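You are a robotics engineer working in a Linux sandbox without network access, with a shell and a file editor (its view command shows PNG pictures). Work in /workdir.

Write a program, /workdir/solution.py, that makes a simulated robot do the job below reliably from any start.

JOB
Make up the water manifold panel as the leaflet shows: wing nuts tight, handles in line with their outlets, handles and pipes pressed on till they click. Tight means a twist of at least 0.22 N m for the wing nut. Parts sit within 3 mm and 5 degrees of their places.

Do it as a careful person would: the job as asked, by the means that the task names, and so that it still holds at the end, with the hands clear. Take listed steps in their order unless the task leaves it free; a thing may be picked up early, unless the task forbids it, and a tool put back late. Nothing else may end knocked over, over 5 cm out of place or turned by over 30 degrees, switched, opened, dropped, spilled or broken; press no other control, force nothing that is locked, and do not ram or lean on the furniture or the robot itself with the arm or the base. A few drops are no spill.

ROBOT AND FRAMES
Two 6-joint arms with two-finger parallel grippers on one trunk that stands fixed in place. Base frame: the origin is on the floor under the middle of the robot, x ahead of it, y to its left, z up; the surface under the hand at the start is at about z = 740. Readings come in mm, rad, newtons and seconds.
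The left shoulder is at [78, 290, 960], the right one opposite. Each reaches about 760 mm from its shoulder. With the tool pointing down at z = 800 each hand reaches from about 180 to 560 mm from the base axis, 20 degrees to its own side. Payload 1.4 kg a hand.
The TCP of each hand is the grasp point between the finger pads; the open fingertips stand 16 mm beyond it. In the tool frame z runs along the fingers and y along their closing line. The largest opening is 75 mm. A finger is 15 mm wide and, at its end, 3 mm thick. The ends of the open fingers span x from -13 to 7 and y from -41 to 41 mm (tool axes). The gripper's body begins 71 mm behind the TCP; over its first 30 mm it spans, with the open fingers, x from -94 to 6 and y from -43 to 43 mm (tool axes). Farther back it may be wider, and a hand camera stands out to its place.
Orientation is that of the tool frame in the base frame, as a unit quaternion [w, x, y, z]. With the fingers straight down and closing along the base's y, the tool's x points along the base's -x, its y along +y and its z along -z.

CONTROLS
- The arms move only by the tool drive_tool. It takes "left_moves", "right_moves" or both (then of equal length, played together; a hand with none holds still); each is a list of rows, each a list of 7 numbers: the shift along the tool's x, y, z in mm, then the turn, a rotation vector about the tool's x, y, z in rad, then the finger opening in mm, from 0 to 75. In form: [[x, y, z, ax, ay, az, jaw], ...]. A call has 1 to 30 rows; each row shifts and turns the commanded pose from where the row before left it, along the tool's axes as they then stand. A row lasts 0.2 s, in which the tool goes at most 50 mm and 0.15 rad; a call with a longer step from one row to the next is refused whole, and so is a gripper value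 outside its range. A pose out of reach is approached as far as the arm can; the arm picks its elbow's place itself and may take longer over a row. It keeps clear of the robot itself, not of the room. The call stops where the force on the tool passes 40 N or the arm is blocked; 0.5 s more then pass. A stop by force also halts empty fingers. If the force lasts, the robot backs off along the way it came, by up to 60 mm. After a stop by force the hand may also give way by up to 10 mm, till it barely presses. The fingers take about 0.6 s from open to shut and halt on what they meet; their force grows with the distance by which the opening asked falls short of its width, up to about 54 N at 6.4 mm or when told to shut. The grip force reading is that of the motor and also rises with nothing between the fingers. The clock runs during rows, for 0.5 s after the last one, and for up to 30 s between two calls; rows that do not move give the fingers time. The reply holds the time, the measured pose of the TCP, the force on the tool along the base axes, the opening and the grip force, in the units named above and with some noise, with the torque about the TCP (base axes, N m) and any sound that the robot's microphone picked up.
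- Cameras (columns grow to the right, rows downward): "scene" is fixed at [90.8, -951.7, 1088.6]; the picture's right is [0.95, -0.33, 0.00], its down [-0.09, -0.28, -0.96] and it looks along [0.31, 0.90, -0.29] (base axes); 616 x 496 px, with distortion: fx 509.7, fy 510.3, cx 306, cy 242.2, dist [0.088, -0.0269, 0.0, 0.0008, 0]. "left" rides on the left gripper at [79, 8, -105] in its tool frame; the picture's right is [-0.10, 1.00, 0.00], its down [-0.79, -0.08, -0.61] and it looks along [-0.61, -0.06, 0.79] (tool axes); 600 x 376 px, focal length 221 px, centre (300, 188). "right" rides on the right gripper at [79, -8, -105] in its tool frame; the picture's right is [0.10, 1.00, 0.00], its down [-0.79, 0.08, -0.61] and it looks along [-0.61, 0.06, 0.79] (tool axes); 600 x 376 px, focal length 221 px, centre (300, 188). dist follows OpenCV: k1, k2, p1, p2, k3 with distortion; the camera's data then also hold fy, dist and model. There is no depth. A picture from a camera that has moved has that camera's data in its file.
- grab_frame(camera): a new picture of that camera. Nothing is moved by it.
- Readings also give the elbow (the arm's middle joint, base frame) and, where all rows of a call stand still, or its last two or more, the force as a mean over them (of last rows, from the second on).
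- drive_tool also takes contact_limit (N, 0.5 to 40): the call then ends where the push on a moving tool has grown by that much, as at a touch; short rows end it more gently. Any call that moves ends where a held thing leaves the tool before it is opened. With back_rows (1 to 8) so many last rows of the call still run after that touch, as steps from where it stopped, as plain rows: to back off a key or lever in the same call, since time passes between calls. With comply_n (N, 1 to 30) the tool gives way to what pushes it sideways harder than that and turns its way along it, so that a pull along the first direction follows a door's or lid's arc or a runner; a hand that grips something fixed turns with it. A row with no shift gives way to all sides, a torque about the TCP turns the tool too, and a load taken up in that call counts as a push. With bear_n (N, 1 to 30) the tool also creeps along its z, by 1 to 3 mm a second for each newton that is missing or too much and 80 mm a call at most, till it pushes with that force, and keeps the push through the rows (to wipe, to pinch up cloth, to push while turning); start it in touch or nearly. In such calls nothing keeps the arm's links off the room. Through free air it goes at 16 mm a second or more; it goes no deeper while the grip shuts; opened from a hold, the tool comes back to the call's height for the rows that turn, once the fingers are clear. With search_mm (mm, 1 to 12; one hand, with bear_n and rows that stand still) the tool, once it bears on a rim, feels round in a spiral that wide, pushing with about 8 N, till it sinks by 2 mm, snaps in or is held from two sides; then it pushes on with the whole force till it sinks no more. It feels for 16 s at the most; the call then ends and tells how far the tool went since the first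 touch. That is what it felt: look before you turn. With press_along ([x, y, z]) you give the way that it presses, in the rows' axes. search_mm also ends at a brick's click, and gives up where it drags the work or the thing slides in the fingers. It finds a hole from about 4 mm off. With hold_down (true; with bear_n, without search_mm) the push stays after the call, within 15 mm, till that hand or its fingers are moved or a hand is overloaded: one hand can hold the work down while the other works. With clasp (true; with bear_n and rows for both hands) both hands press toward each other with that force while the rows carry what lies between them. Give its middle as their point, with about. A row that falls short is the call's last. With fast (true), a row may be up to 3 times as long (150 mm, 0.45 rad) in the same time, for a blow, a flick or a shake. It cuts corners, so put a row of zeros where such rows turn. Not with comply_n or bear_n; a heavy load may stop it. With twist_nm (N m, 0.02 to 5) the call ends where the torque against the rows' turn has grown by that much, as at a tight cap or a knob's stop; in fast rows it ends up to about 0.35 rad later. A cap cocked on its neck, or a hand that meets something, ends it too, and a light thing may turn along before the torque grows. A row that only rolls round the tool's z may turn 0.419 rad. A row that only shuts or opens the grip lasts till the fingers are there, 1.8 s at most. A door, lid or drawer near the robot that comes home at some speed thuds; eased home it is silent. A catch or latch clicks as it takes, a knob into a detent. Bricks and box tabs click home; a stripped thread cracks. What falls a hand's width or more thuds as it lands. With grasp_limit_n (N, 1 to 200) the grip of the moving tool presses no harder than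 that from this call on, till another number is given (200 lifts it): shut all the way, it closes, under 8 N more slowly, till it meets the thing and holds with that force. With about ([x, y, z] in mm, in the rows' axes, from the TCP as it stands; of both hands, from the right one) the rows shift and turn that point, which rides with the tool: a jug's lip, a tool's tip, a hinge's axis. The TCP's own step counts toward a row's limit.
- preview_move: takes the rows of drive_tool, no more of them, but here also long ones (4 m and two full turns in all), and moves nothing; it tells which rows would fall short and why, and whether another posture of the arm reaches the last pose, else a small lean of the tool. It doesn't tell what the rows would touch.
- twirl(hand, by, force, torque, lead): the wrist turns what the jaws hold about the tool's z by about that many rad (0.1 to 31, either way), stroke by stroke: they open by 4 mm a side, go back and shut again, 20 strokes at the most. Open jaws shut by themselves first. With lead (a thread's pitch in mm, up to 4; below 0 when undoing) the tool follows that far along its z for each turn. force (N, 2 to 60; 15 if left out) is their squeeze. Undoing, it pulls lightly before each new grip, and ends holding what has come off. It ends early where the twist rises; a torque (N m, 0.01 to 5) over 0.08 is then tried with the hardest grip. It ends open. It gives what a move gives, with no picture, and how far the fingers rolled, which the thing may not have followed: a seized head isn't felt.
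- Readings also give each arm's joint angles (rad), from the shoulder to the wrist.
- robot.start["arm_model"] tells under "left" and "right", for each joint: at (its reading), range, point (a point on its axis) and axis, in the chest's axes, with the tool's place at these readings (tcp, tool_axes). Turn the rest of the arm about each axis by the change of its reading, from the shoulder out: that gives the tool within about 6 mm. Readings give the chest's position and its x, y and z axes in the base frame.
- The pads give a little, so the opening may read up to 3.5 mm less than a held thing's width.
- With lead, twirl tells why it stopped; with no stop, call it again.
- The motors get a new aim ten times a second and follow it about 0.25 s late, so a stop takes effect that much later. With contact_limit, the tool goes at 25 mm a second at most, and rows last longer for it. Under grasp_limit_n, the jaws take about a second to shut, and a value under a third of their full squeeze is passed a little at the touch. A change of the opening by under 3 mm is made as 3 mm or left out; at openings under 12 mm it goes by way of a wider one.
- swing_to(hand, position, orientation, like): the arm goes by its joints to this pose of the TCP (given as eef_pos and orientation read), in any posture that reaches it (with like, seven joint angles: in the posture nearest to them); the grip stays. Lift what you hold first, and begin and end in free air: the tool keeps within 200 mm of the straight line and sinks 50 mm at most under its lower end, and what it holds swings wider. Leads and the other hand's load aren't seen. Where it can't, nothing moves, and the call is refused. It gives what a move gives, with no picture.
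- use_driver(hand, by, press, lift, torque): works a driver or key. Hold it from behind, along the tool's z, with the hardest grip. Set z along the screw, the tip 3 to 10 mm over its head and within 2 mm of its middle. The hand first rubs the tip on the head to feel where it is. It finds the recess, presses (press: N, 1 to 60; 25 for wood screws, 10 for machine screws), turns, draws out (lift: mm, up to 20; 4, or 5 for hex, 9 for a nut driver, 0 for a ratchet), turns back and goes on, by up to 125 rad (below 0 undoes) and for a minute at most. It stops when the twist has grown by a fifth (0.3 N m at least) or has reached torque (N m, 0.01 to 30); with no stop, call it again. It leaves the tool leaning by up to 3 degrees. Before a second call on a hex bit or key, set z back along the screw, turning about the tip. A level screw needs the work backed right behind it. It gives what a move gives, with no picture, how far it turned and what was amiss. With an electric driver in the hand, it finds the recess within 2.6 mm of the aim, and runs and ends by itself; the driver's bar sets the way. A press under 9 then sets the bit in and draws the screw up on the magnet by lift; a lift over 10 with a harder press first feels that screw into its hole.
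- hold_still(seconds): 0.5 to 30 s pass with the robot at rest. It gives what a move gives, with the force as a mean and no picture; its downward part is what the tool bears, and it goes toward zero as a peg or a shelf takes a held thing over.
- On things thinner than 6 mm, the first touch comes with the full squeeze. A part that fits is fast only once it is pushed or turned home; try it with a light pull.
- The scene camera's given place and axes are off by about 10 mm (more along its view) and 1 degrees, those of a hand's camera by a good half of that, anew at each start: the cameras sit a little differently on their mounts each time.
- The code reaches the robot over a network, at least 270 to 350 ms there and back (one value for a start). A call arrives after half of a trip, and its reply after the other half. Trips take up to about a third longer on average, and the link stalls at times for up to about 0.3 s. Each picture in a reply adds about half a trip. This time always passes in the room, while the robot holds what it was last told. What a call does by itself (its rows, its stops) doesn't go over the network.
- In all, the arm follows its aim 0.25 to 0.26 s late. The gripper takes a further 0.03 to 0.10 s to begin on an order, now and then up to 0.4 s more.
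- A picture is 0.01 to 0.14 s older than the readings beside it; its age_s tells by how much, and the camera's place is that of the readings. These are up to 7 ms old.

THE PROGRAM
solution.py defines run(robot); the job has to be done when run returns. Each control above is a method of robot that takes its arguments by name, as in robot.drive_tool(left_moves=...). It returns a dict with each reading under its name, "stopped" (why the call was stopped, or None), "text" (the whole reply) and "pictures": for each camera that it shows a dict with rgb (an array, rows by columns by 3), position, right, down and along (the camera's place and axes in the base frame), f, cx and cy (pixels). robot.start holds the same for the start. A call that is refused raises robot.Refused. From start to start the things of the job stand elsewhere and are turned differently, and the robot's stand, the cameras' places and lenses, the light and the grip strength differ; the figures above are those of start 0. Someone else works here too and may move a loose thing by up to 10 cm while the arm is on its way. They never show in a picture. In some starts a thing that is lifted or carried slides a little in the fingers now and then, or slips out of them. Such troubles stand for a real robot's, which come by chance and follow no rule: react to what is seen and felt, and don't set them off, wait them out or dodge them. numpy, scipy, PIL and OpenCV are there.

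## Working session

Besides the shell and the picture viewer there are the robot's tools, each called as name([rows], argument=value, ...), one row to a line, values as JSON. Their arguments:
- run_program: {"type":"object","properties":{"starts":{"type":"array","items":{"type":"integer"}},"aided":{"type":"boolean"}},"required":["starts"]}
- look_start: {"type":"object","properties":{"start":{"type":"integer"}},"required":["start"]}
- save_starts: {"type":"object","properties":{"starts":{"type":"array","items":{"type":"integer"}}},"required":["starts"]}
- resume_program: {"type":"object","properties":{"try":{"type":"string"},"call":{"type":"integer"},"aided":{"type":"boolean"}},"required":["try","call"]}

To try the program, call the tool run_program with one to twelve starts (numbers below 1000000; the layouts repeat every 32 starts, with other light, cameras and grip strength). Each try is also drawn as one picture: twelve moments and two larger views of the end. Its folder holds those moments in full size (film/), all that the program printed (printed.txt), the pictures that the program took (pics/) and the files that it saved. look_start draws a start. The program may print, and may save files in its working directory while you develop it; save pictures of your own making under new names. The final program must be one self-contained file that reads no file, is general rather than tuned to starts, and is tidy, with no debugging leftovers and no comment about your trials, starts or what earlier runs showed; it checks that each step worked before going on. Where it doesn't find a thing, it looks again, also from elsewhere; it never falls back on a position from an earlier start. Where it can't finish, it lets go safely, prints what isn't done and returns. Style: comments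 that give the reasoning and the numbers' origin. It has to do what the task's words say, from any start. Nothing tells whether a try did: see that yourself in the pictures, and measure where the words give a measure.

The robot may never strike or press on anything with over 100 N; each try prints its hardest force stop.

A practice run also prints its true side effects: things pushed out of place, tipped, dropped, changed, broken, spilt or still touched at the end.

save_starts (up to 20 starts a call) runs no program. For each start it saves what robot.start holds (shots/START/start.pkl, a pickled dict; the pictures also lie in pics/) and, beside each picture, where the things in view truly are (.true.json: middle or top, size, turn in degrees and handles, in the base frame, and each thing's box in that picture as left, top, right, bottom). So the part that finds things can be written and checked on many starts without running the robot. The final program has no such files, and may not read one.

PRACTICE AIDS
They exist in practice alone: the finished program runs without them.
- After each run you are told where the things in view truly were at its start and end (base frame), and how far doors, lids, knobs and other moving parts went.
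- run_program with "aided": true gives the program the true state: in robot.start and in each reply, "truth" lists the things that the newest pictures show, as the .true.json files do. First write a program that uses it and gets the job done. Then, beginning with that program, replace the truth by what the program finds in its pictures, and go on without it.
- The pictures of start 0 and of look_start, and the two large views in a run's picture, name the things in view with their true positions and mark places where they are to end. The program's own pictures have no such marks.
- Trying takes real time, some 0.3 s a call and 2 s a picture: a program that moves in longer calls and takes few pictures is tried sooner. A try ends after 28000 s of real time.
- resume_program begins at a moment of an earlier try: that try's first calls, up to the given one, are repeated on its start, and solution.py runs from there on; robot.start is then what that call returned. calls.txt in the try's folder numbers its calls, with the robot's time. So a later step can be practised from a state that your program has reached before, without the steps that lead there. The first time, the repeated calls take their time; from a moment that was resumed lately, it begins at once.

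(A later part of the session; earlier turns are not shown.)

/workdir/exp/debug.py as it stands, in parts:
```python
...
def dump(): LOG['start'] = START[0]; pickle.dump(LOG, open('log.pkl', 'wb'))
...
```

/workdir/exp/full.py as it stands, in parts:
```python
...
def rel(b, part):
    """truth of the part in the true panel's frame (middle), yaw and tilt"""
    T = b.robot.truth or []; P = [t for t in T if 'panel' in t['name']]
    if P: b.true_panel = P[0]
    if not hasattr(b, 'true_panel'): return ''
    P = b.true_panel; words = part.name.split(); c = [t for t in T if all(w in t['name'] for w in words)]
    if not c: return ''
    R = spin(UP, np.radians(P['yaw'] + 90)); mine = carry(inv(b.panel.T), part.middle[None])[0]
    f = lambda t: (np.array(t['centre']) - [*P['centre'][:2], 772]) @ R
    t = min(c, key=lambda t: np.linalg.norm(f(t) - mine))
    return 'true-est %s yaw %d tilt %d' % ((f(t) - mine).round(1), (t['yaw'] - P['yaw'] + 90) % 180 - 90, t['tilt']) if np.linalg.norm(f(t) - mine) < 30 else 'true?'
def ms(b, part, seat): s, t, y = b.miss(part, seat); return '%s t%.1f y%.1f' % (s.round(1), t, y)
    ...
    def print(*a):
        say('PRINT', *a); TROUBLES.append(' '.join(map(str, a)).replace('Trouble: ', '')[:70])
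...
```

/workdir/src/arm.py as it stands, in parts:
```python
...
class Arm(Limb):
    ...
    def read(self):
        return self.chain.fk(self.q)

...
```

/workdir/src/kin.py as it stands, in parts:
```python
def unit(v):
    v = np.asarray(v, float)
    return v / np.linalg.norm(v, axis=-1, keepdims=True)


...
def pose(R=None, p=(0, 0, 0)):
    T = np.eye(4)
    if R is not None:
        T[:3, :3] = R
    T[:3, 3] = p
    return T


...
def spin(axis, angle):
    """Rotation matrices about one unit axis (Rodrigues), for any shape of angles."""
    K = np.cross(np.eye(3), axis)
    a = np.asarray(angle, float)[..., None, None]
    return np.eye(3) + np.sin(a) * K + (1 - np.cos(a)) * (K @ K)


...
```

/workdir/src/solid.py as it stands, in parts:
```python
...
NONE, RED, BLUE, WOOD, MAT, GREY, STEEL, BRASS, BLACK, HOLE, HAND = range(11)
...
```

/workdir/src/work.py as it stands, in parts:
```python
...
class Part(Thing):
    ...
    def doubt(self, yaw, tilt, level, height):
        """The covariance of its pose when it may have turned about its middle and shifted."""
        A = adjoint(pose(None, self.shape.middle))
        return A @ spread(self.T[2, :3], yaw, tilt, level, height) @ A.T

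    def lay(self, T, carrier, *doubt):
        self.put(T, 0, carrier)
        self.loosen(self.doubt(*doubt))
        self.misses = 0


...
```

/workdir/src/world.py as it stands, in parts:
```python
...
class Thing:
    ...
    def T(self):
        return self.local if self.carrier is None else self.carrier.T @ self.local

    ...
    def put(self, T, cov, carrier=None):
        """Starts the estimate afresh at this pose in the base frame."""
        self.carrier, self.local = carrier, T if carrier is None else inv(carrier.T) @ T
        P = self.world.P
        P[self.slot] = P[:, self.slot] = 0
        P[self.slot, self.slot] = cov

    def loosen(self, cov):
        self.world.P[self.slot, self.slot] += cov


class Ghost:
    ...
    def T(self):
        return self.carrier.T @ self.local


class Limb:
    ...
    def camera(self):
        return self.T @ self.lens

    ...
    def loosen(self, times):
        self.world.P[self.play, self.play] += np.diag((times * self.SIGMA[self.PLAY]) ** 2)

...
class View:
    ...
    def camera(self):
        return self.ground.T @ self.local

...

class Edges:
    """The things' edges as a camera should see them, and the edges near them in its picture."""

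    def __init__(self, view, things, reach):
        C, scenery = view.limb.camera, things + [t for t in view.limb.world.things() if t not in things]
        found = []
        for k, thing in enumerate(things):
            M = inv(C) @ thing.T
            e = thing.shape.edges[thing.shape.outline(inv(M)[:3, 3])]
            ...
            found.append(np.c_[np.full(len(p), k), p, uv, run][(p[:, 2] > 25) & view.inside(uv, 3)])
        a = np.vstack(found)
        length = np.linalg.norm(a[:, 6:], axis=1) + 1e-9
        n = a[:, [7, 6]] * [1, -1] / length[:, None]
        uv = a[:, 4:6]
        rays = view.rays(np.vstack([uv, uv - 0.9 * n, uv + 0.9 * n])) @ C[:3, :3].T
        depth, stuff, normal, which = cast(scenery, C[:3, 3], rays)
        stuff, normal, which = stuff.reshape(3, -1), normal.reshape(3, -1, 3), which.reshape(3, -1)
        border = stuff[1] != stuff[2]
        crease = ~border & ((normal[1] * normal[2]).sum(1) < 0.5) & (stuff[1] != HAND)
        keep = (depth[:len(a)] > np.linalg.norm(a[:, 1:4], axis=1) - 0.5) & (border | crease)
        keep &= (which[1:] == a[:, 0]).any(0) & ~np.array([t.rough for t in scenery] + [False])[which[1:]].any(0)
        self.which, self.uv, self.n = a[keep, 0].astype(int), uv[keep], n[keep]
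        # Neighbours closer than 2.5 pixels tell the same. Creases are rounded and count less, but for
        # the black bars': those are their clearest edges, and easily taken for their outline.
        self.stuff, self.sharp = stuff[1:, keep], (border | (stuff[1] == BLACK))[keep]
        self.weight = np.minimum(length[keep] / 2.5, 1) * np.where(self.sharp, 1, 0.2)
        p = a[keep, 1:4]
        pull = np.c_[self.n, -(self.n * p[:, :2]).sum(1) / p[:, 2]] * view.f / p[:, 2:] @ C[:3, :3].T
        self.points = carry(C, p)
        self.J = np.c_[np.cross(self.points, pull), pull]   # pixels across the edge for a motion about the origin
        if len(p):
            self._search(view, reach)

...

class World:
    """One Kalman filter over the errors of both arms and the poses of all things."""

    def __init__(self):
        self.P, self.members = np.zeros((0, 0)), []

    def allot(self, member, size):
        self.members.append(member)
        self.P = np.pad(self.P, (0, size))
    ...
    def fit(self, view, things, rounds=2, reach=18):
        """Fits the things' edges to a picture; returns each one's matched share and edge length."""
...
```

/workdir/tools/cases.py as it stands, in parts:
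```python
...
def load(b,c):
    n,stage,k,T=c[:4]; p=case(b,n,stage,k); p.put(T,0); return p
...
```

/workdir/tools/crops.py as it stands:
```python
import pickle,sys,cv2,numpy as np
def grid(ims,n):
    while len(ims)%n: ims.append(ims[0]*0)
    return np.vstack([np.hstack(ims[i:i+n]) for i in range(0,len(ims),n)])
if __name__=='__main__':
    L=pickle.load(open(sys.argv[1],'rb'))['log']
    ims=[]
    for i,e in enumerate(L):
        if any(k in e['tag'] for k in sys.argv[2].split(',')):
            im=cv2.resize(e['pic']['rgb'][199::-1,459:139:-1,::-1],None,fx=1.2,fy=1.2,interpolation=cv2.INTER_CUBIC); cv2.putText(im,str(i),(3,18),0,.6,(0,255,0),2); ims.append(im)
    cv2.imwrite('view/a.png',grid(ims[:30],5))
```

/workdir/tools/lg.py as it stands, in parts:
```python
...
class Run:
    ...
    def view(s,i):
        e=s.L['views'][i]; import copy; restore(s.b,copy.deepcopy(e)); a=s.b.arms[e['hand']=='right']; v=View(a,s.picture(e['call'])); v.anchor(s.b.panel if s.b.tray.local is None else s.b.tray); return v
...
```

```bash
cd /workdir; for s in 24 5 6 8; do echo == $s; grep -B9 -E "turned out of line" runs/028_start$s/trace.txt | grep -E "look|PRINT" | sed 's/^\[\([0-9]*\) [0-9]*s\] */\1 /; s/  */ /g; s/true-est/te/' | cut -c1-150; done
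```

```text
== 24
575 look 149 r pan 0.57 redhan 0.34 redhan 0.44 [ 0.4 -0.2 7.6] t0.1 y-0.1 te [ 0.1 -1.3 -0.6] yaw 0 tilt 4
582 look 150 r pan 0.74 redhan 0.37 redhan 0.46 te [ 0.5 -0.9 1.8] yaw 2 tilt 0
586 look 151 r pan 0.76 redhan 0.69 te [ 0.4 -1. 1.8] yaw 2 tilt 0
586 PRINT Trouble: the red handle has turned out of line
615 look 160 r pan 0.86 bluhan 0.55 [-1.2 0.6 8.1] t0.3 y0.1 te [ 1.8 -0.3 -2. ] yaw -3 tilt 0
622 look 161 r pan 0.77 bluhan 0.84 bluhan 0.17 te [-0.5 0.4 1.4] yaw -3 tilt 0
626 look 162 r pan 0.74 redhan 0.41 redhan 0.28 bluhan 0.83 te [-0. 0.3 0.8] yaw -3 tilt 0
626 PRINT Trouble: the blue handle has turned out of line
651 look 170 r pan 0.81 bluhan 0.79 [ 0.3 -0.5 17.2] t0.2 y-0.0 true?
654 look 171 r pan 0.79 bluhan 0.73 [0.4 0.1 7. ] t0.2 y-0.1 true?
659 look 172 r pan 0.87 redhan 0.44 bluhan 0.74 true?
663 look 173 r pan 0.76 bluhan 0.81 true?
663 PRINT Trouble: the blue handle has turned out of line
== 5
599 look 155 r pan 0.84 redhan 0.71 [-0.1 0.4 15.4] t0.2 y0.1 te [ 0. -1. -0.4] yaw 0 tilt 1
601 look 156 r pan 0.84 colman 0.38 redhan 0.41 redhan 0.76 [0.6 0.2 6.6] t0.1 y0.1 te [-0.6 -0.7 -0.6] yaw 0 tilt 1
608 look 157 r pan 0.84 redhan 0.81 te [-0.1 -0.1 1.7] yaw 0 tilt 0
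612 look 158 r pan 0.71 redhan 0.44 redhan 0.48 te [ 0. -0. 1.7] yaw 0 tilt 0
612 PRINT Trouble: the red handle has turned out of line
667 look 174 r pan 0.63 redhan 0.41 redhan 0.64 [-0.1 -0.5 16.4] t0.3 y0.1 te [-1.2 -0.3 -1.4] yaw 0 tilt 1
670 look 175 r pan 0.66 redhan 0.57 [0.5 0. 5.6] t0.2 y-0.0 te [-0.7 -0.8 -0.5] yaw 0 tilt 1
677 look 176 r pan 0.75 redhan 0.75 te [-0.2 0.3 2. ] yaw 0 tilt 0
681 look 177 r pan 0.82 redhan 0.53 te [-0.4 0.3 1.1] yaw 0 tilt 0
681 PRINT Trouble: the red handle has turned out of line
698 look 183 r pan 0.67 redhan 0.43 redhan 0.58 [ 0. -0.8 15.9] t0.1 y0.1 te [-0.1 0.2 1.1] yaw 3 tilt 1
701 look 184 r pan 0.70 redhan 0.62 [-0.3 -0.8 5. ] t0.3 y0.1 te [0.2 0.2 1.1] yaw 3 tilt 1
706 look 185 r pan 0.78 redhan 0.75 redhan 0.39 te [ 0.1 -0.4 1.8] yaw 4 tilt 0
710 look 186 r pan 0.76 redhan 0.79 te [-0.4 -0.5 0.7] yaw 4 tilt 0
710 PRINT Trouble: the red handle has turned out of line
== 6
514 look 129 r pan 0.71 redhan 0.57 [0.4 0.2 8.3] t0.1 y0.2 te [-0.1 0.8 -0.3] yaw 1 tilt 2
520 look 130 r pan 0.74 redhan 0.66 te [0.1 0.3 1.6] yaw 1 tilt 0
524 look 131 r pan 0.81 redhan 0.67 te [0.2 0.5 1.2] yaw 1 tilt 0
524 PRINT Trouble: the red handle has turned out of line
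661 look 173 l pan 0.83 bluhan 0.65 [ 0.3 0.5 16.7] t0.2 y-0.1 te [ 0.5 -1.8 -0.6] yaw 0 tilt 1
664 look 174 l pan 0.86 bluhan 0.74 [-0. 0.1 6.2] t0.1 y0.0 te [-0.3 -1.5 -0.2] yaw 0 tilt 1
671 look 175 l pan 0.76 bluhan 0.77 te [-0. -0.6 1.8] yaw 0 tilt 0
677 look 176 r pan 0.84 bluhan 0.70 te [-0.3 -0.6 1.6] yaw 0 tilt 0
677 PRINT Trouble: the blue handle has turned out of line
763 look 199 r pan 0.80 bluhan 0.86 [ 0.6 0.3 16.9] t0.1 y-0.0 te [ 0.5 0.3 -0.8] yaw 0 tilt 2
766 look 200 r pan 0.80 hotman 0.30 bluhan 0.71 [-0.4 -0.1 6.8] t0.3 y0.1 te [ 1.3 -0.3 -0.8] yaw 0 tilt 2
773 look 201 r pan 0.81 bluhan 0.78 te [-0.1 -0.8 1.7] yaw 2 tilt 0
777 look 202 r pan 0.80 bluhan 0.71 te [-0.3 -0.7 0.9] yaw 2 tilt 0
777 PRINT Trouble: the blue handle has turned out of line
793 look 208 r pan 0.79 redhan 0.59 [ 0.7 0.2 17. ] t0.3 y-0.1 te [-0.3 0.7 0. ] yaw 0 tilt 2
796 look 209 r pan 0.74 redhan 0.37 [0.4 0.6 5.2] t0.0 y0.0 te [-0. 0.3 -0.2] yaw 0 tilt 2
803 look 210 r pan 0.80 redhan 0.72 te [0.2 0.4 0.5] yaw -1 tilt 0
807 look 211 r pan 0.77 redhan 0.59 te [0.1 0.5 0.5] yaw -1 tilt 0
807 PRINT Trouble: the red handle has turned out of line
951 look 248 r pan 0.79 bluhan 0.66 [-0.3 -0.8 16.8] t0.1 y-0.1 te [ 0.3 -0.5 0.3] yaw -1 tilt 0
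954 look 249 r pan 0.80 bluhan 0.68 [-0.7 -0.3 5.4] t0.1 y0.1 te [ 0.7 -0.1 -0.3] yaw -1 tilt 0
961 look 250 r pan 0.76 bluhan 0.63 te [-0. -1.5 2.1] yaw -1 tilt 0
965 look 251 r pan 0.75 redhan 0.43 bluhan 0.82 te [-0. -0.7 1. ] yaw -1 tilt 0
965 PRINT Trouble: the blue handle has turned out of line
988 look 258 r pan 0.73 redhan 0.64 [ 0.6 0.1 17.6] t0.1 y0.0 te [ 1.8 0.7 -2.6] yaw 1 tilt 1
991 look 259 r pan 0.74 redhan 0.50 [-1.7 -0.1 6. ] t0.4 y0.0 te [ 2. -0.1 -2. ] yaw 1 tilt 1
997 look 260 r pan 0.76 redhan 0.53 te [ 0.3 -0.5 1.4] yaw 1 tilt 0
1001 look 261 r pan 0.72 redhan 0.61 te [ 0.3 -0.4 1. ] yaw 1 tilt 0
1001 PRINT Trouble: the red handle has turned out of line
== 8
357 look 90 r pan 0.52 redhan 0.57 [ 4.5 -0.6 7.1] t1.2 y0.4 te [-4.1 0.6 2. ] yaw 2 tilt 3
363 look 91 r pan 0.81 redhan 0.75 te [-0.9 0.1 0.5] yaw 0 tilt 0
367 look 92 r pan 0.89 redhan 0.78 te [-0.7 0.1 0.5] yaw 0 tilt 0
367 PRINT Trouble: the red handle has turned out of line
```

```bash
cd /workdir; cat src/shapes.py; cat src/solid.py | sed -n 1,101p; ls runs | tail -20; ls runs/028_start8/pics | head -3; ls runs/027_start5/pics | wc -l;  ls runs/028_start8/pics | wc -l
```

```text
# ---------------------------------------------------------------- the parts
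# All sizes are the parts' own, in mm, measured in close pictures of them.

BENCH_Z = 740            # the surface under the hands, from the job's sheet
MAT_Z = BENCH_Z + 14     # the tray's mat
BOARD_Z = MAT_Z + 18     # the top of the panel's board
SEAT_X, SEAT_Z = 30, 25  # a seated manifold's axis, from the middle of the board's top
STUD_Y, STUD_TOP, BAR_Z = 92, 66, 40
BRANCHES = (-50, 0, 50)  # along the manifold
STEM_X, STEM_FOOT, STEM_TOP = 37, 14.4, 25.7   # from the manifold's axis
SOCKET_X, SOCKET_TOP, SOCKET_DEPTH = 78, 32, 20
PIPE_LENGTH = 90
RACK = [(x, 346) for x in (5, 65, 125)]   # the pipes' blocks, from the tray's middle, on either side


def panel_shape():
    """x points to the hot strip, y to the lettering; the origin is the middle of the board's top."""
    parts = [box(WOOD, -130, 130, -135, 135, -18, 0),
             box(RED, 95.4, 121, -75, 75, 0, 5.7), box(BLUE, -121, -95.4, -75, 75, 0, 5.7)]
    for s in (1, -1):
        ys = s * 84.2, s * 100.1
        parts += [box(GREY, -56, 56, *ys, 0, 10), box(GREY, -12, 12, s * 101, s * 107, 0, 47.5),
                  prism(GREY, 1, [(-14.2, 10), (14.2, 10), (14.2, 25), (12.5, 29), (-12.5, 29), (-14.2, 25)], *ys),
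                  rod(STEEL, 2, (0, s * STUD_Y), 2.9, 29, STUD_TOP, sides=12)]
        parts += [prism(GREY, 1, [(k * 46, 10), (k * 56, 10), (k * 56, 28.8), (k * 48, 28.8), (k * 46, 25)], *ys)
                  for k in (1, -1)]
    return Shape(parts)


def manifold_shape(colour):
    """In the panel's axes when seated; the origin is the middle of the body's axis."""
    side = 1 if colour == RED else -1
    parts = [rod(colour, 1, (0, 0), 15.2, -103.7, 103.7),
             rod(colour, 1, (0, 0), 18.9, 77, 82.4), rod(colour, 1, (0, 0), 18.9, -82.4, -77),
             rod(BRASS, 1, (0, 0), 13.3, 103.7, 122, sides=6, phase=0.5),
             rod(BRASS, 1, (0, 0), 12.6, -109.5, -103.7, sides=6, phase=0.5)]
    for y in BRANCHES:
        stem, socket = (side * STEM_X, y), (side * SOCKET_X, y)
        parts += [rod(colour, 0, (y, 0), 10.15, 0, socket[0]),
                  rod(colour, 2, socket, 12.1, -18.6, 11), rod(BRASS, 2, socket, 12.1, 11, SOCKET_TOP),
                  rod(HOLE, 2, socket, 8.8, SOCKET_TOP - 1, SOCKET_TOP + 0.05),
                  rod(BRASS, 2, stem, 9.2, 8, STEM_FOOT), rod(STEEL, 2, stem, 3.6, STEM_FOOT, STEM_TOP, sides=12)]
    return Shape(parts)


def handle_shape(colour):
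    """The blades lie along x; the origin is the mouth of the hub's hole."""
    half = [(18.6, 3.9), (19.8, 5.1), (19.8, 14.9), (18.6, 16.1)]
    return Shape([rod(colour, 2, (0, 0), 8, 0, 17.2), prism(colour, 1, half + [(-x, z) for x, z in half[::-1]], -4.5, 4.5),
                  rod(HOLE, 2, (0, 0), 4.3, -0.05, 1, sides=12)])


def nut_shape():
    """The wings lie along x; the origin is the middle of the hub's underside."""
    wing = np.array([(6.8, 2.3), (12.1, 4), (18.9, 12.2), (18.5, 17), (17.3, 19.7), (12.3, 19.6), (6, 10)])
    return Shape([rod(STEEL, 2, (0, 0), 7.8, 0, 11, taper=0.89), rod(HOLE, 2, (0, 0), 3.35, -0.05, 11.05, sides=12)]
                 + [prism(STEEL, 1, wing * [k, 1], -1.6, 1.6) for k in (1, -1)])


def bar_shape():
    return Shape([box(BLACK, -52, 52, -8, 8, 0, 11.8), rod(HOLE, 2, (0, 0), 4, -0.05, 11.85, sides=12)])


def pipe_shape(colour):
    return Shape([rod(colour, 2, (0, 0), 8, 0, PIPE_LENGTH), rod(HOLE, 2, (0, 0), 6, PIPE_LENGTH - 1, PIPE_LENGTH + 0.05)])


def tray_shape():
    """The mat with its two end rims and the blocks that hold the pipes."""
    parts = [box(MAT, -163, 163, -393.5, 393.5, -1.1, 0), box(WOOD, -163.2, 163.2, -400.8, 400.8, -14, -1.1)]
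    for s in (1, -1):
        parts.append(box(WOOD, -163.2, 163.2, s * 393.2, s * 400.8, -1.1, 13.1))
        parts += [box(WOOD, x - 18, x + 18, s * y - 18, s * y + 18, 0, 20) for x, y in RACK]
    return Shape(parts)


def leaflet_shape():
    """The room kept clear for the leaflet, from its foot on the bench; it leans back by about 28 degrees."""
    return Shape([prism(NONE, 1, [(-4, 0), (135, 300), (220, 300), (220, 0)], -290, 290)])


def brink_shape():
    """A low wall that stands for the bench's front edge, in the tray's axes: nothing may be pushed past it."""
    return Shape([box(NONE, -400, -195, -600, 600, -14, -10)])


def stand_shape():
    """The plate that carries the arms, a little generous: it hides the bench's near edge."""
    return Shape([box(HAND, 0, 170, -500, 500, 850, 866)])


# A finger's sections: z, then its x from and to and its y from and to, y counted from the pad.
FINGER = np.array([[15.3, -3.6, 5.5, 0.4, 1.5], [13, -6.6, 6, 0.2, 1.8], [10, -9.7, 6.3, 0.1, 2.3], [0, -18, 5.8, 0.2, 4.1],
                   [-12, -28.6, 5.6, 0.6, 6.7], [-26, -40.7, 5.5, 1.5, 12.3], [-40, -55.5, 5.2, 1.7, 18.5]])


def fingers_shape(opening):
    parts = []
    for side in (1, -1):
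        rings = [[(x, side * (y + opening / 2), z) for x, y in ((x0, y0), (x1, y0), (x1, y1), (x0, y1))]
                 for z, x0, x1, y0, y1 in FINGER]
        parts += [Solid(HAND, a, b) for a, b in zip(rings, rings[1:])]
    return Shape(parts)


def palm_shape():
    """The fingers' roots, the gripper's body and the wrist, a little generous: it only hides things."""
    return Shape([prism(HAND, 1, [(7, -38), (-56, -38), (-96, -58), (-96, -72), (7, -72)], -66, 66),
                  box(HAND, -96, 8, -45, 45, -104, -72), box(HAND, -135, -10, -36, 36, -220, -104)])


# ---------------------------------------------------------------- solids

NONE, RED, BLUE, WOOD, MAT, GREY, STEEL, BRASS, BLACK, HOLE, HAND = range(11)


def carry(T, points):
    return points @ np.swapaxes(T[..., :3, :3], -1, -2) + T[..., None, :3, 3]


class Solid:
    """A convex solid between two rings of corners."""
    SPACING = 1.5   # mm between edge samples: about two pixels at the fingertips

    def __init__(self, stuff, lower, upper):
        self.stuff = stuff
        a, b = np.array(lower, float), np.array(upper, float)
        self.corners = np.vstack([a, b])
        n = len(a)
        a2, b2 = np.roll(a, -1, 0), np.roll(b, -1, 0)
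        normals = unit(np.vstack([np.cross(b2 - a, b - a2), np.cross(a, a2).sum(0), np.cross(b, b2).sum(0)]))
        on_face = np.vstack([a, a[0], b[0]])
        self.normals = normals * np.sign(((on_face - self.corners.mean(0)) * normals).sum(1))[:, None]
        self.offsets = (self.normals * on_face).sum(1)
        edges = []
        for i in range(n):
            for p, q, other in ((a[i], a2[i], n), (b[i], b2[i], n + 1), (a[i], b[i], (i - 1) % n)):
                length = np.linalg.norm(q - p)
                count = int(np.ceil(min(length / self.SPACING, 8 + length / 6) - 0.37)) or 1
                for t in (np.arange(count) + 0.5) / count:
                    edges.append([p + t * (q - p), (q - p) / count, self.normals[i], self.normals[other]])
        self.edges = np.array(edges)


def prism(stuff, axis, outline, low, high, taper=1.0):
    """An outline in the plane of the two other axes, drawn out along one axis."""
    outline = np.array(outline, float)
    top = outline.mean(0) + (outline - outline.mean(0)) * taper
    return Solid(stuff, np.insert(outline, axis, low, 1), np.insert(top, axis, high, 1))


def box(stuff, x0, x1, y0, y1, z0, z1):
    return prism(stuff, 2, [(x0, y0), (x1, y0), (x1, y1), (x0, y1)], z0, z1)


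def rod(stuff, axis, middle, radius, low, high, taper=1.0, sides=20, phase=0.0):
    a = (np.arange(sides) + phase) * 2 * np.pi / sides
    return prism(stuff, axis, middle + radius * np.c_[np.cos(a), np.sin(a)], low, high, taper)


class Shape:
    """Solids that move together."""

    def __init__(self, solids):
        self.solids = solids
        self.stuff = np.array([s.stuff for s in solids])
        most = max(len(s.offsets) for s in solids)
        self.normals = np.array([np.resize(s.normals, (most, 3)) for s in solids])
        self.offsets = np.array([np.resize(s.offsets, most) for s in solids])
        self.bounds = np.array([[s.corners.min(0), s.corners.max(0)] for s in solids])
        self.corners = np.vstack([s.corners for s in solids])
        self.middle = (self.corners.min(0) + self.corners.max(0)) / 2
        self.radius = np.linalg.norm(self.corners - self.middle, axis=1).max()
        self.edges = np.vstack([s.edges for s in solids])
        spaced = np.vstack([self.corners, self.edges[:, 0]])
        self.points = spaced[np.unique(np.rint(spaced / (3 + self.radius / 12)), axis=0, return_index=True)[1]]
        self.hull = self.corners[ConvexHull(self.corners).vertices]
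        self.sharp = (self.edges[:, 2] * self.edges[:, 3]).sum(1) < 0.8

    def depth(self, p, margin):
        """How deep each point lies in the shape, or less than 0 outside it; exact within the margin."""
        flat = p.reshape(-1, 3)
        depth = np.full(len(flat), -float(margin))
        close = np.nonzero(np.linalg.norm(flat - self.middle, axis=1) < self.radius + margin)[0]
        for solid, (low, high) in zip(self.solids, self.bounds):
            near = close[((flat[close] > low - margin) & (flat[close] < high + margin)).all(1)]
            depth[near] = np.maximum(depth[near], (solid.offsets - flat[near] @ solid.normals.T).min(1))
        return depth.reshape(p.shape[:-1])

    def outline(self, eye):
        """The edge samples that can show from the eye: silhouettes and sharp creases."""
        facing = np.einsum('nij,nj->ni', self.edges[:, 2:], eye - self.edges[:, 0]) > 0
        return np.nonzero((facing[:, 0] != facing[:, 1]) | (facing[:, 0] & self.sharp))[0]

    def cast(self, eye, rays):
        """Distance, stuff and normal where each unit ray first meets the shape."""
        depth, stuff, normal = np.full(len(rays), np.inf), np.zeros(len(rays), int), np.zeros_like(rays)
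        to = self.middle - eye
        near = np.nonzero(to @ to - (rays @ to) ** 2 < self.radius ** 2)[0]
        slab = (self.bounds - eye).astype('f4').transpose(1, 2, 0)[..., None] / (rays[near].T[:, None] + 1e-9).astype('f4')
        k, r = np.nonzero(np.minimum(*slab).max(0) <= np.maximum(*slab).min(0))
        r = near[r]
        slope = np.einsum('nij,nj->ni', self.normals[k], rays[r]) + 1e-12
        t = (self.offsets - self.normals @ eye)[k] / slope
        entry = np.where(slope < 0, t, 0)
        face, entry = entry.argmax(1), entry.max(1)
        hit = np.nonzero((entry > 0) & (entry <= np.where(slope > 0, t, np.inf).min(1)))[0]
        hit = hit[np.argsort(-entry[hit])]   # the nearest is written last
        depth[r[hit]], stuff[r[hit]], normal[r[hit]] = entry[hit], self.stuff[k[hit]], self.normals[k[hit], face[hit]]
        return depth, stuff, normal
023_start2
023_start28
024_start0
024_start7
025_start15
025_start16
025_start28
025_start5
026_start0
026_start13
026_start24
026_start28
027_start15
027_start16
027_start24
027_start5
028_start24
028_start5
028_start6
028_start8
000_left.json
000_left.png
000_right.json
596
498
```

```bash
cd /workdir; export OMP_NUM_THREADS=1; python3 tools/lg.py 028_start8 "[91,92,116,117]" "z=5,crop=(230,90,370,210),n=2"
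```

```text
(no output)
```

View /workdir/view/a.png

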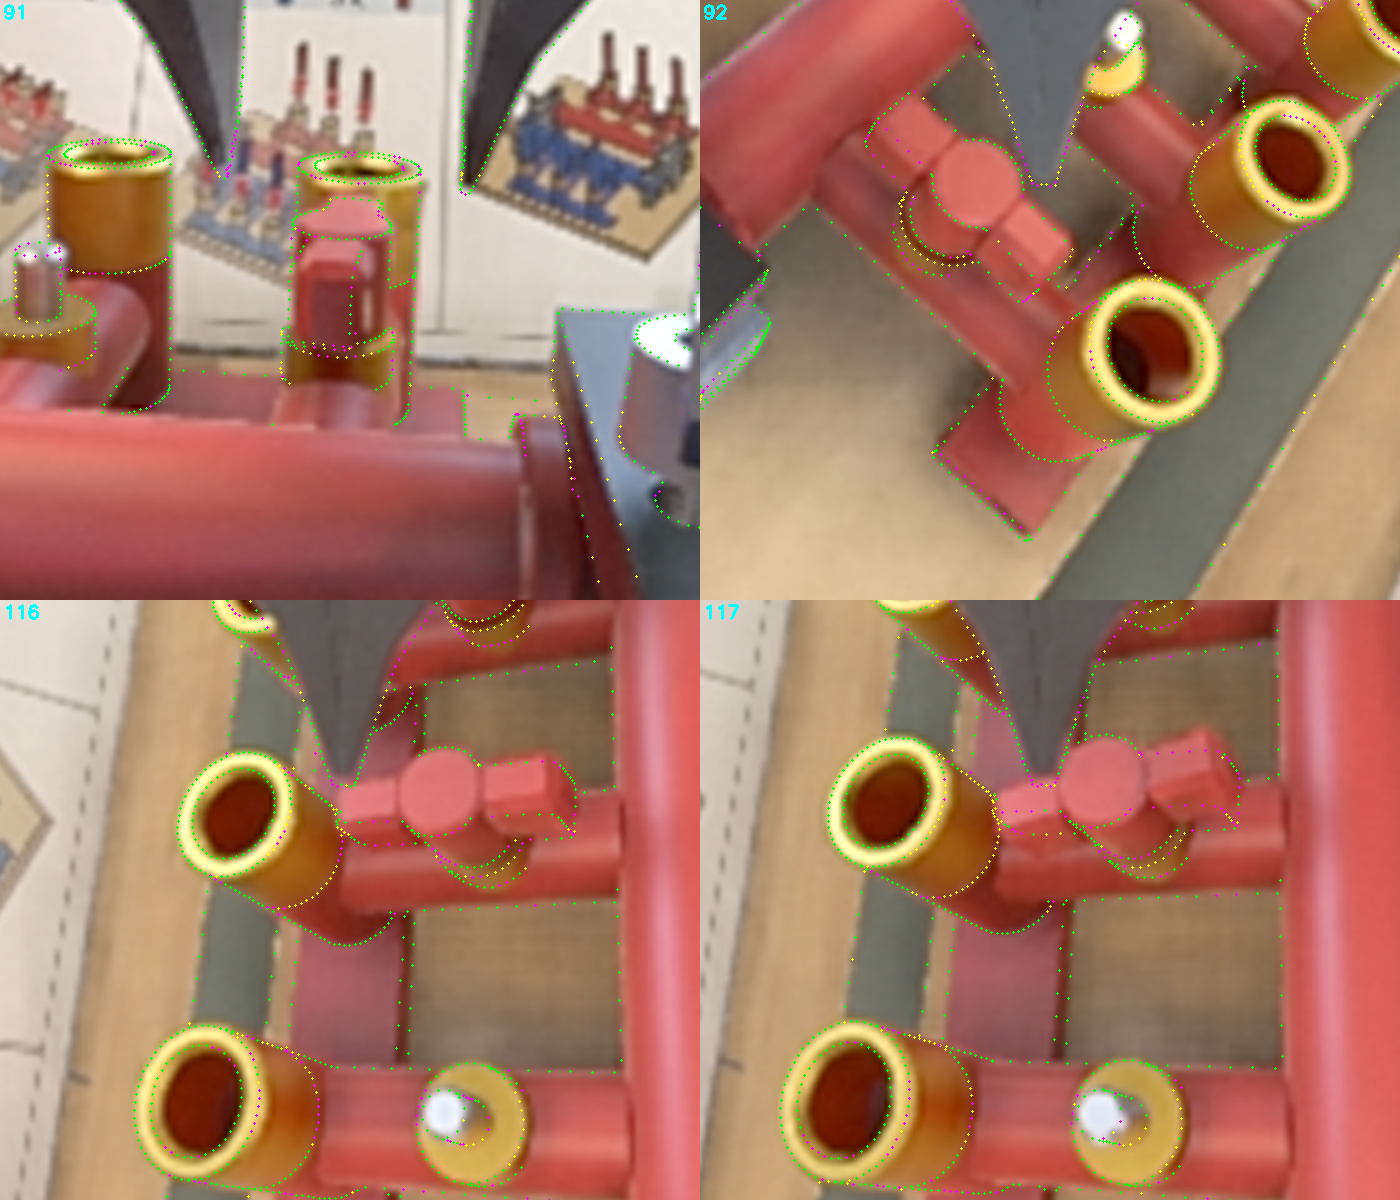

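```bash
cd /workdir; for r in runs/02[3-7]_*; do echo "$r: $(grep -c 'heard: snap' $r/trace.txt) snaps; $(grep PRINT $r/trace.txt | grep -c 'not clicked') unclicked; pics $(ls $r/pics 2>/dev/null | wc -l)"; done; grep -h "not clicked" runs/02[3-7]_*/trace.txt | cut -c1-100
python3 - <<'E'
import pickle,glob,numpy as np,re
for r in sorted(glob.glob('runs/02[3-8]_*')):
    t=open(r+'/trace.txt').read().split('\n'); step=None; out={'handle':[],'pipe':[]}; prev=None
    for l in t:
        if 'STEP' in l: step=l.split()[-1]
        m=re.search(r' press .*push (\d+) F \[(.*?)\] *(\w*)',l)
        if m:
            F=np.array(eval('['+m.group(2)+']'))
            if m.group(3)=='snap' and step in out: out[step].append('%d/%d'%(prev if prev is not None else -1,int(m.group(1))))
            prev=F[2]
    print(r[5:],out)
E
```

```text
runs/023_start0: 12 snaps; 1 unclicked; pics 0
runs/023_start16: 0 snaps; 0 unclicked; pics 0
runs/023_start2: 12 snaps; 0 unclicked; pics 0
runs/023_start28: 0 snaps; 0 unclicked; pics 0
runs/024_start0: 1 snaps; 0 unclicked; pics 0
runs/024_start7: 1 snaps; 0 unclicked; pics 0
runs/025_start15: 5 snaps; 2 unclicked; pics 0
runs/025_start16: 5 snaps; 0 unclicked; pics 0
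runs/025_start28: 6 snaps; 0 unclicked; pics 0
runs/025_start5: 0 snaps; 0 unclicked; pics 0
runs/026_start0: 8 snaps; 0 unclicked; pics 430
runs/026_start13: 8 snaps; 0 unclicked; pics 370
runs/026_start24: 0 snaps; 0 unclicked; pics 266
runs/026_start28: 8 snaps; 0 unclicked; pics 368
runs/027_start15: 12 snaps; 1 unclicked; pics 612
runs/027_start16: 12 snaps; 0 unclicked; pics 468
runs/027_start24: 5 snaps; 1 unclicked; pics 890
runs/027_start5: 12 snaps; 5 unclicked; pics 596
[627 2673s] PRINT Trouble: the red handle has not clicked
[1393 4847s] PRINT Trouble: the red handle has not clicked
[1482 5207s] PRINT Trouble: the red handle has not clicked
[1479 5606s] PRINT Trouble: the blue pipe has not clicked
[1090 2964s] PRINT Trouble: the blue handle has not clicked
[1014 3023s] PRINT Trouble: the blue pipe has not clicked
[1173 3593s] PRINT Trouble: the blue pipe has not clicked
[1214 3778s] PRINT Trouble: the blue pipe has not clicked
[1259 3990s] PRINT Trouble: the blue pipe has not clicked
[1303 4205s] PRINT Trouble: the blue pipe has not clicked
023_start0 {'handle': [], 'pipe': []}
023_start16 {'handle': [], 'pipe': []}
023_start2 {'handle': [], 'pipe': []}
023_start28 {'handle': [], 'pipe': []}
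024_start0 {'handle': [], 'pipe': []}
024_start7 {'handle': [], 'pipe': []}
025_start15 {'handle': [], 'pipe': []}
025_start16 {'handle': [], 'pipe': []}
025_start28 {'handle': [], 'pipe': []}
025_start5 {'handle': [], 'pipe': []}
026_start0 {'handle': ['15/21', '22/28', '13/21', '16/21', '16/21', '16/21'], 'pipe': ['8/14', '13/21']}
026_start13 {'handle': ['16/21', '24/28', '25/28', '14/21', '16/21', '13/21'], 'pipe': ['22/21', '9/14']}
026_start24 {'handle': [], 'pipe': []}
026_start28 {'handle': ['24/28', '15/21', '21/21', '17/21', '23/28', '17/21'], 'pipe': ['15/21', '16/21']}
027_start15 {'handle': ['17/21', '9/14', '23/21', '17/21', '16/21', '15/21'], 'pipe': ['10/14', '7/14', '23/28', '25/35', '16/21', '16/21']}
027_start16 {'handle': ['23/28', '21/28', '15/21', '15/21', '13/21', '15/21'], 'pipe': ['10/14', '20/28', '12/21', '24/28', '15/21', '13/21']}
027_start24 {'handle': ['23/28', '15/21', '21/28', '17/21', '22/28'], 'pipe': []}
027_start5 {'handle': ['17/21', '21/28', '16/21', '17/21', '14/21', '16/21'], 'pipe': ['23/28', '8/14', '15/21', '13/21', '17/14', '24/28']}
028_start24 {'handle': ['28/28', '24/28', '14/21', '15/21', '23/28', '21/28'], 'pipe': ['8/14', '13/21', '8/14', '25/28', '16/21', '7/14']}
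028_start5 {'handle': ['24/28', '17/21', '17/21', '15/21', '15/21', '8/14'], 'pipe': ['24/28', '11/14', '24/28', '17/21', '15/21', '15/21']}
028_start6 {'handle': ['16/21', '22/28', '21/21', '14/21', '21/28', '21/28'], 'pipe': ['21/21', '9/14', '8/14', '20/28', '25/28', '27/28']}
028_start8 {'handle': ['21/28', '16/21', '14/21', '21/28', '15/21', '23/28'], 'pipe': ['18/28', '13/21', '9/21', '12/21', '13/21', '7/14']}
```

```bash
cd /workdir; cat tools/summ.py; python3 - <<'E'
import pickle,glob,numpy as np
for r in sorted(glob.glob('runs/02[3-8]_*')):
    try: L=pickle.load(open(r+'/log.pkl','rb'))
    except Exception as e: print(r,e); continue
    last={}
    for c in L['calls']:
        for i,t in enumerate(c[3].get('truth') or []):
            last[t['name']]=t
    P=[t for n,t in last.items() if 'panel' in n][0]
    print(r[5:],[(t['yaw']-P['yaw']+90)%180-90 for n,t in last.items() if 'handle' in n and abs(t['centre'][2]-820)<1.5])
print(list(last)); print(P)
E
```

```text
import glob,re,sys
for d in sorted(glob.glob('runs/%s*'%sys.argv[1])):
    print(d); cur=None
    def out():
        if cur and cur['route']: print(' ',cur['n'],cur['name'],'|'.join(cur['route']),'downs',cur['down'],'push',cur['push'],*cur['end'],'%ds'%(t-cur['t']))
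    for l in open(d+'/trace.txt'):
        m=re.match(r'\[(\d+) (\d+)s\] (.*)',l)
        if not m: continue
        n,t,s=int(m[1]),int(m[2]),m[3]
        if s.startswith('STEP'): out(); cur=dict(n=n,t=t,name=''.join(w[:3] for w in s.split()[2:]),route=[],down=0,push='',end=[])
        elif s.startswith('ROUTE'):
            r=re.search(r'tilt (\d+) cost (\S+) (\w)\w+ w (\d+)\S+ d (\d+)\S* lean \[ *(\S+)\. +(\S+)\.\]',s); cur['route'].append('t%s c%s %s w%s d%s %s>%s'%r.groups())
        elif s.startswith(' down') and ' t' in s: cur['down']+=1
        elif s.startswith(' press'):
            r=re.search(r'push (\S+) F \[(.*)\]',s); F=eval(r[2]); cur['push']='%s/F%.0f,%.0f'%(r[1],F[2],(F[0]**2+F[1]**2)**.5)
        elif s.startswith(('HOME','SEEN')): cur['end'].append(re.sub(r'.*(y\S+) (?:true-est.*yaw (\S+) .*|true\?)',r'\1(\2)',s)[:14])
        elif s.startswith('PRINT') and cur: cur['end'].append(s[6:70])
    out()
023_start0 [0.0, -2.0]
023_start16 []
023_start2 [-1.0, 0.0]
023_start28 []
024_start0 [9.0]
024_start7 []
025_start15 [1.0]
025_start16 [-2.0, -1.0]
025_start28 [1.0, -1.0]
025_start5 []
026_start0 [0.0, 0.0]
026_start13 [1.0, -1.0]
026_start24 []
026_start28 [2.0, 0.0]
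027_start15 [1.0, -1.0]
027_start16 [1.0, -2.0]
027_start24 [0.0]
027_start5 [0.0, 0.0]
028_start24 [0.0, 2.0]
028_start5 [-2.0, 1.0]
028_start6 [0.0, 2.0]
028_start8 [12.0, -4.0]
['manifold panel', 'hot manifold', 'clamp bar', 'cold manifold', 'wing nut', 'red valve handle', 'red pipe stub', 'blue valve handle', 'blue pipe stub']
{'name': 'manifold panel', 'centre': [548.0, -95.0, 796.0], 'size': [270.0, 260.0, 84.0], 'yaw': -89.0, 'tilt': 0, 'foot_top_z': [754.0, 838.0]}
```

```bash
cd /workdir; cat > tools/yawtest.py <<'E'
exec(open('/workdir/tools/lg.py').read().split("if __name__")[0])
import re
def cases(run):
    L=open('runs/%s/trace.txt'%run).read().split('\n'); step=''
    for i,l in enumerate(L):
        if 'STEP' in l: step=l
        if 'handle' in step and ('POKE' in l or 'turned out of line' in l):
            looks=[x for x in L[:i] if ' look ' in x]
            m=re.search(r'look (\d+) .*yaw (-?\d+) tilt',looks[-1])
            if m: yield int(m[1]),int(m[2]),'red' if 'red' in step else 'blue'
def get(r,i,colour):
    v=r.view(i); b=r.b; arm=v.limb
    part=min([p for p in b.handles[RED if colour=='red' else BLUE] if p.local is not None and p.seat is None],key=lambda p:np.linalg.norm(p.middle-arm.T[:3,3]))
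    Lp=inv(b.panel.T)@part.T; est=(np.degrees(np.arctan2(Lp[1,0],Lp[0,0]))+90)%180-90
    return v,b,arm,part,Lp,est
if __name__=='__main__':
    out=[]
    for run in ['028_start24','028_start5','028_start6','028_start8']:
        r=Run(run)
        for i,true,colour in cases(run):
            v,b,arm,part,Lp,est=get(r,i,colour)
            b.world.P[:]=0
            part.lay(b.panel.T@pose(None,Lp[:3,3]),b.panel,0.05,0.01,0.5,0.8)
            rep=b.world.fit(v,[part],3)
            L2=inv(b.panel.T)@part.T; e2=np.degrees(np.arctan2(L2[1,0],L2[0,0]))
            print(run[4:],i,colour,'true',true,'est %.1f refit %.1f sd %.1f'%(est,e2,np.degrees(b.world.P[part.slot,part.slot][2,2]**.5)),'%.2f %.0f'%rep[part],'sight z %.2f'%unit(arm.camera[:3,3]-part.middle)[2]); out.append((est-true,e2-true,-true))
    print(np.sqrt((np.array(out)**2).mean(0)))
E
OMP_NUM_THREADS=1 python3 tools/yawtest.py
```

```text
start24 130 red true 1 est -0.4 refit -0.7 sd 1.0 0.61 81 sight z 0.93
start24 141 red true 0 est 0.4 refit -1.1 sd 0.8 0.66 88 sight z 0.91
start24 151 red true 2 est 3.1 refit -0.3 sd 0.8 0.76 52 sight z 0.96
start24 162 blue true -3 est -4.1 refit -2.1 sd 0.8 0.85 110 sight z 0.88
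start24 181 blue true 1 est 0.2 refit 1.7 sd 0.5 0.68 100 sight z 0.71
start24 189 red true 1 est 0.0 refit 1.1 sd 0.6 0.62 116 sight z 0.44
start24 197 blue true 2 est 0.2 refit 2.1 sd 0.7 0.62 69 sight z 0.81
start5 116 blue true 1 est -0.1 refit 0.4 sd 1.0 0.78 93 sight z 0.89
start5 126 blue true 1 est 0.1 refit 0.8 sd 0.8 0.86 85 sight z 0.88
start5 148 red true -1 est 2.4 refit -0.6 sd 0.9 0.81 94 sight z 0.89
start5 158 red true 0 est -3.9 refit 0.3 sd 1.1 0.54 95 sight z 0.89
start5 177 red true 0 est 2.6 refit -0.6 sd 0.7 0.64 108 sight z 0.89
start5 186 red true 4 est 3.5 refit 2.8 sd 0.9 0.78 111 sight z 0.88
start5 194 red true -2 est -0.1 refit 0.1 sd 0.9 0.64 63 sight z 0.82
start5 202 red true -1 est 0.0 refit -0.4 sd 0.8 0.64 77 sight z 0.83
start6 116 red true 3 est 1.7 refit 1.8 sd 0.7 0.77 110 sight z 0.90
start6 131 red true 1 est 4.2 refit 2.7 sd 1.0 0.68 89 sight z 0.88
start6 176 blue true 0 est -4.4 refit -0.1 sd 0.9 0.72 86 sight z 0.87
start6 202 blue true 2 est 2.5 refit 0.3 sd 0.9 0.66 84 sight z 0.88
start6 211 red true -1 est -3.5 refit -1.0 sd 1.1 0.59 94 sight z 0.89
start6 231 red true 1 est 1.0 refit 0.7 sd 1.1 0.58 92 sight z 0.87
start6 241 blue true 2 est 1.4 refit 2.3 sd 0.9 0.66 81 sight z 0.88
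start6 251 blue true -1 est -3.3 refit -2.6 sd 0.9 0.82 86 sight z 0.88
start6 261 red true 1 est 2.6 refit 0.8 sd 1.0 0.67 94 sight z 0.87
start6 271 blue true 1 est 1.6 refit -0.2 sd 0.8 0.81 95 sight z 0.88
start6 281 red true 0 est -1.1 refit -0.1 sd 1.1 0.62 96 sight z 0.88
start8 92 red true 0 est -3.1 refit -0.7 sd 0.9 0.80 90 sight z 0.91
start8 116 red true 3 est -2.3 refit 0.8 sd 1.0 0.70 89 sight z 0.87
start8 138 red true 0 est 0.8 refit -0.7 sd 1.0 0.71 82 sight z 0.90
start8 148 blue true 0 est 1.3 refit -1.9 sd 0.7 0.82 104 sight z 0.88
start8 169 blue true 0 est 1.3 refit -0.8 sd 0.9 0.84 105 sight z 0.86
start8 180 red true 1 est -0.4 refit 0.3 sd 0.9 0.82 75 sight z 0.92
[2.11 1.13 1.55]
```

```bash
cd /workdir; cat > tools/inhand.py <<'E'
import glob,re,sys,numpy as np
out=[]
for d in sorted(glob.glob('runs/%s'%sys.argv[1])):
    step='';route=None;seq=[]
    def flush():
        global seq
        if seq: 
            print(d[5:],route,' '.join('%d:%+.0f'%(i,e) for i,e,h in seq)) if abs(seq[-1][1])>=float(sys.argv[2]) else None
            out.append((route,seq[-1][1]))
        seq=[]
    for l in open(d+'/trace.txt'):
        if 'STEP' in l: flush(); step=l
        if 'handle' not in step: continue
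        r=re.search(r'ROUTE.*tilt (\d+) cost (\S+) (\w)\w+ w (\d+)\S+ d (\d+)\S* lean \[ *(\S+)\. +(\S+)\.\]',l)
        if r: flush(); route=r.groups()
        m=re.search(r'look (\d+) .*\[ *(\S+) +(\S+) +(\S+) *\] t\S+ y(\S+) true-est.*yaw (-?\d+) tilt',l)
        if m and float(m[4])<45 and abs(int(m[6]))<30: seq.append((int(m[1]),int(m[6])-float(m[5]),float(m[4])))
    flush()
for w in '16','39':
    e=np.array([e for r,e in out if r[3]==w]); print(w,len(e),'rms %.2f'%np.sqrt((e**2).mean()),np.sort(abs(e)).round(1)[::-1][:10])
E
python3 tools/inhand.py '02[6-8]_*' 1.8
```

```text
026_start28 ('1', '5.9', 'r', '16', '10', '41', '40') 121:+2 122:+2 123:+2 124:+2
027_start15 ('1', '5.4', 'r', '16', '10', '39', '40') 176:+2 177:+2 178:+2 179:+2
027_start16 ('1', '0.9', 'r', '16', '7', '1', '0') 148:-2 149:-2 150:-2 151:-2
028_start24 ('0', '0.7', 'r', '16', '7', '0', '0') 155:-4 156:-3 157:-3 158:-3 159:-3 160:-3
028_start24 ('3', '0.9', 'r', '16', '7', '3', '0') 194:+2 195:+2 196:+2 197:+2
028_start5 ('0', '0.8', 'r', '16', '7', '0', '0') 181:+3 182:+3 183:+3 184:+3
028_start5 ('0', '0.8', 'r', '16', '7', '0', '0') 190:-1 191:-2 192:-2 193:-2 194:-2
028_start6 ('0', '0.7', 'r', '16', '7', '0', '0') 236:+2 237:+3 238:+3 239:+3
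028_start6 ('0', '0.7', 'r', '16', '7', '0', '0') 265:+2 266:+2 267:+2 268:+2 269:+2
028_start8 ('1', '5.9', 'r', '16', '10', '39', '40') 111:+1 112:+2 113:+1 114:+2
16 66 rms 1.12 [3.1 3.1 2.9 2.2 2.1 2.  1.9 1.9 1.8 1.8]
39 0 rms nan []/workdir/tools/inhand.py:20: RuntimeWarning: Mean of empty slice.
  e=np.array([e for r,e in out if r[3]==w]); print(w,len(e),'rms %.2f'%np.sqrt((e**2).mean()),np.sort(abs(e)).round(1)[::-1][:10])
numpy/_core/_methods.py:144: RuntimeWarning: invalid value encountered in scalar divide
  ret = ret.dtype.type(ret / rcount)
```

```bash
cd /workdir; cat > tools/yawtest2.py <<'E'
exec(open('/workdir/tools/lg.py').read().split("if __name__")[0])
import re
src=open('src/world.py').read(); A=src[src.index('class Edges'):src.index('class World')]
def variant(*subs):
    s=A
    for a,b in subs:
        assert a in s,a; s=s.replace(a,b)
    g=dict(globals()); exec(s,g); return g['Edges']
V={'A':variant(),
 'B':variant(("crease = ~border & ((normal[1] * normal[2]).sum(1) < 0.5)","crease = ~border & (((normal[1] * normal[2]).sum(1) < 0.5) | (which[1] != which[2]))")),
 'C':variant(("border = stuff[1] != stuff[2]","border = (stuff[1] != stuff[2]) | (which[1] != which[2]) & (stuff[1] != HAND)")),
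 'D':variant(("crease = ~border & ((normal[1] * normal[2]).sum(1) < 0.5)","crease = ~border & (((normal[1] * normal[2]).sum(1) < 0.75) | (which[1] != which[2]))"),("np.where(self.sharp, 1, 0.2)","np.where(self.sharp, 1, 0.7)")),
 'E':variant(("crease = ~border & ((normal[1] * normal[2]).sum(1) < 0.5)","crease = ~border & (((normal[1] * normal[2]).sum(1) < 0.5) | (which[1] != which[2]))"),("np.where(self.sharp, 1, 0.2)","np.where(self.sharp, 1, 0.7)")),
}
def cases(run):
    step='';last=None
    for l in open('runs/%s/trace.txt'%run):
        if 'STEP' in l: step=l
        if 'handle' not in step: continue
        m=re.search(r'look (\d+) .*\[ *(\S+) +(\S+) +(\S+) *\] t\S+ y(\S+) true-est.*yaw (-?\d+) tilt',l)
        if m and float(m[4])<45 and abs(int(m[6]))<30: yield int(m[1]),int(m[6]),'red' if 'red' in step else 'blue','held%d'%(0 if float(m[4])>30 else 1 if float(m[4])>12 else 2)
        m=re.search(r'look (\d+) [^\[]*true-est.*yaw (-?\d+) tilt 0',l)
        if m and abs(int(m[2]))<15: yield int(m[1]),int(m[2]),'red' if 'red' in step else 'blue','free'
out=[]
for run in sys.argv[1:]:
    r=Run(run)
    for i,true,colour,what in cases(run):
        v=r.view(i); b=r.b; arm=v.limb
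        part=arm.held or min([p for p in b.handles[RED if colour=='red' else BLUE] if p.local is not None],key=lambda p:np.linalg.norm(p.middle-arm.T[:3,3]))
        Lp=inv(b.panel.T)@part.T
        if what=='free' and (arm.held or Lp[2,3]<30): continue
        est=(np.degrees(np.arctan2(Lp[1,0],Lp[0,0]))+90)%180-90; row=[est-true]; T0=part.T; car=part.carrier
        for n,E in V.items():
            Edges=E; es=[]
            for d in (-2,2):
                b.world.P[:]=0
                part.put(T0@pose(spin(Z,np.radians(true+d-est))),0,car); part.loosen(part.doubt(0.06,0.01,0.4,0.6))
                b.world.fit(v,[part],3); L2=inv(b.panel.T)@part.T; es.append((np.degrees(np.arctan2(L2[1,0],L2[0,0]))+90)%180-90-true)
            row+=es
        out.append((what,unit(arm.camera[:3,3]-part.middle)[2],row,run,i))
pickle.dump(out,open('/tmp/yt_%s.pkl'%sys.argv[1],'wb'))
E
export OMP_NUM_THREADS=1; (python3 tools/yawtest2.py 028_start24 028_start5 027_start15 026_start0 &  python3 tools/yawtest2.py 028_start6 028_start8 027_start16 026_start28; wait); cat > /tmp/ys.py <<'E'
import pickle,glob,numpy as np
np.set_printoptions(precision=2,suppress=True,linewidth=200)
o=sum([pickle.load(open(f,'rb')) for f in glob.glob('/tmp/yt_*.pkl')],[])
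for w in sorted({x[0] for x in o}):
  for lo,hi in (0,.5),(.5,1):
    a=np.array([x[2] for x in o if x[0]==w and lo<x[1]<=hi])
    if len(a): b=a[:,1:].reshape(len(a),-1,2); print(w,lo,len(a),'est %.2f'%np.sqrt((a[:,0]**2).mean()),'rms',np.sqrt((b**2).mean((0,2))),'max',abs(b).max((0,2)),'mean',b.mean((0,2)))
E
python3 /tmp/ys.py
```

```text
free 0 11 est 3.05 rms [2.01 2.01 2.13 2.19 2.18] max [3.75 3.48 4.63 3.79 4.08] mean [-0.52 -0.44 -0.47 -0.28 -0.21]
free 0.5 127 est 2.57 rms [1.77 1.74 1.65 1.68 1.7 ] max [4.83 5.   4.82 5.43 5.46] mean [ 0.09  0.06 -0.36  0.04  0.03]
held0 0 15 est 1.15 rms [2.22 2.09 2.09 2.16 2.19] max [4.72 3.71 3.72 4.63 4.12] mean [-0.25 -0.18 -0.17 -0.12 -0.22]
held0 0.5 37 est 1.24 rms [1.23 1.22 1.27 1.23 1.2 ] max [2.89 2.9  2.91 2.86 2.9 ] mean [-0.12 -0.19 -0.18 -0.17 -0.24]
held1 0 42 est 1.28 rms [2.03 2.02 2.02 2.   2.23] max [4.3  4.3  4.3  4.25 4.37] mean [-0.   -0.02  0.09  0.08  0.04]
held1 0.5 85 est 1.22 rms [1.41 1.3  1.14 1.23 1.21] max [4.87 4.84 3.8  4.61 4.61] mean [0.06 0.06 0.02 0.08 0.05]
held2 0 15 est 1.18 rms [2.09 2.06 2.06 2.21 2.16] max [3.96 3.97 4.05 4.52 4.41] mean [-0.31 -0.33 -0.19 -0.27 -0.43]
held2 0.5 37 est 1.24 rms [1.62 1.42 1.02 1.25 1.24] max [5.67 5.61 2.76 5.24 5.23] mean [-0.05 -0.04 -0.16 -0.08 -0.09]
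```

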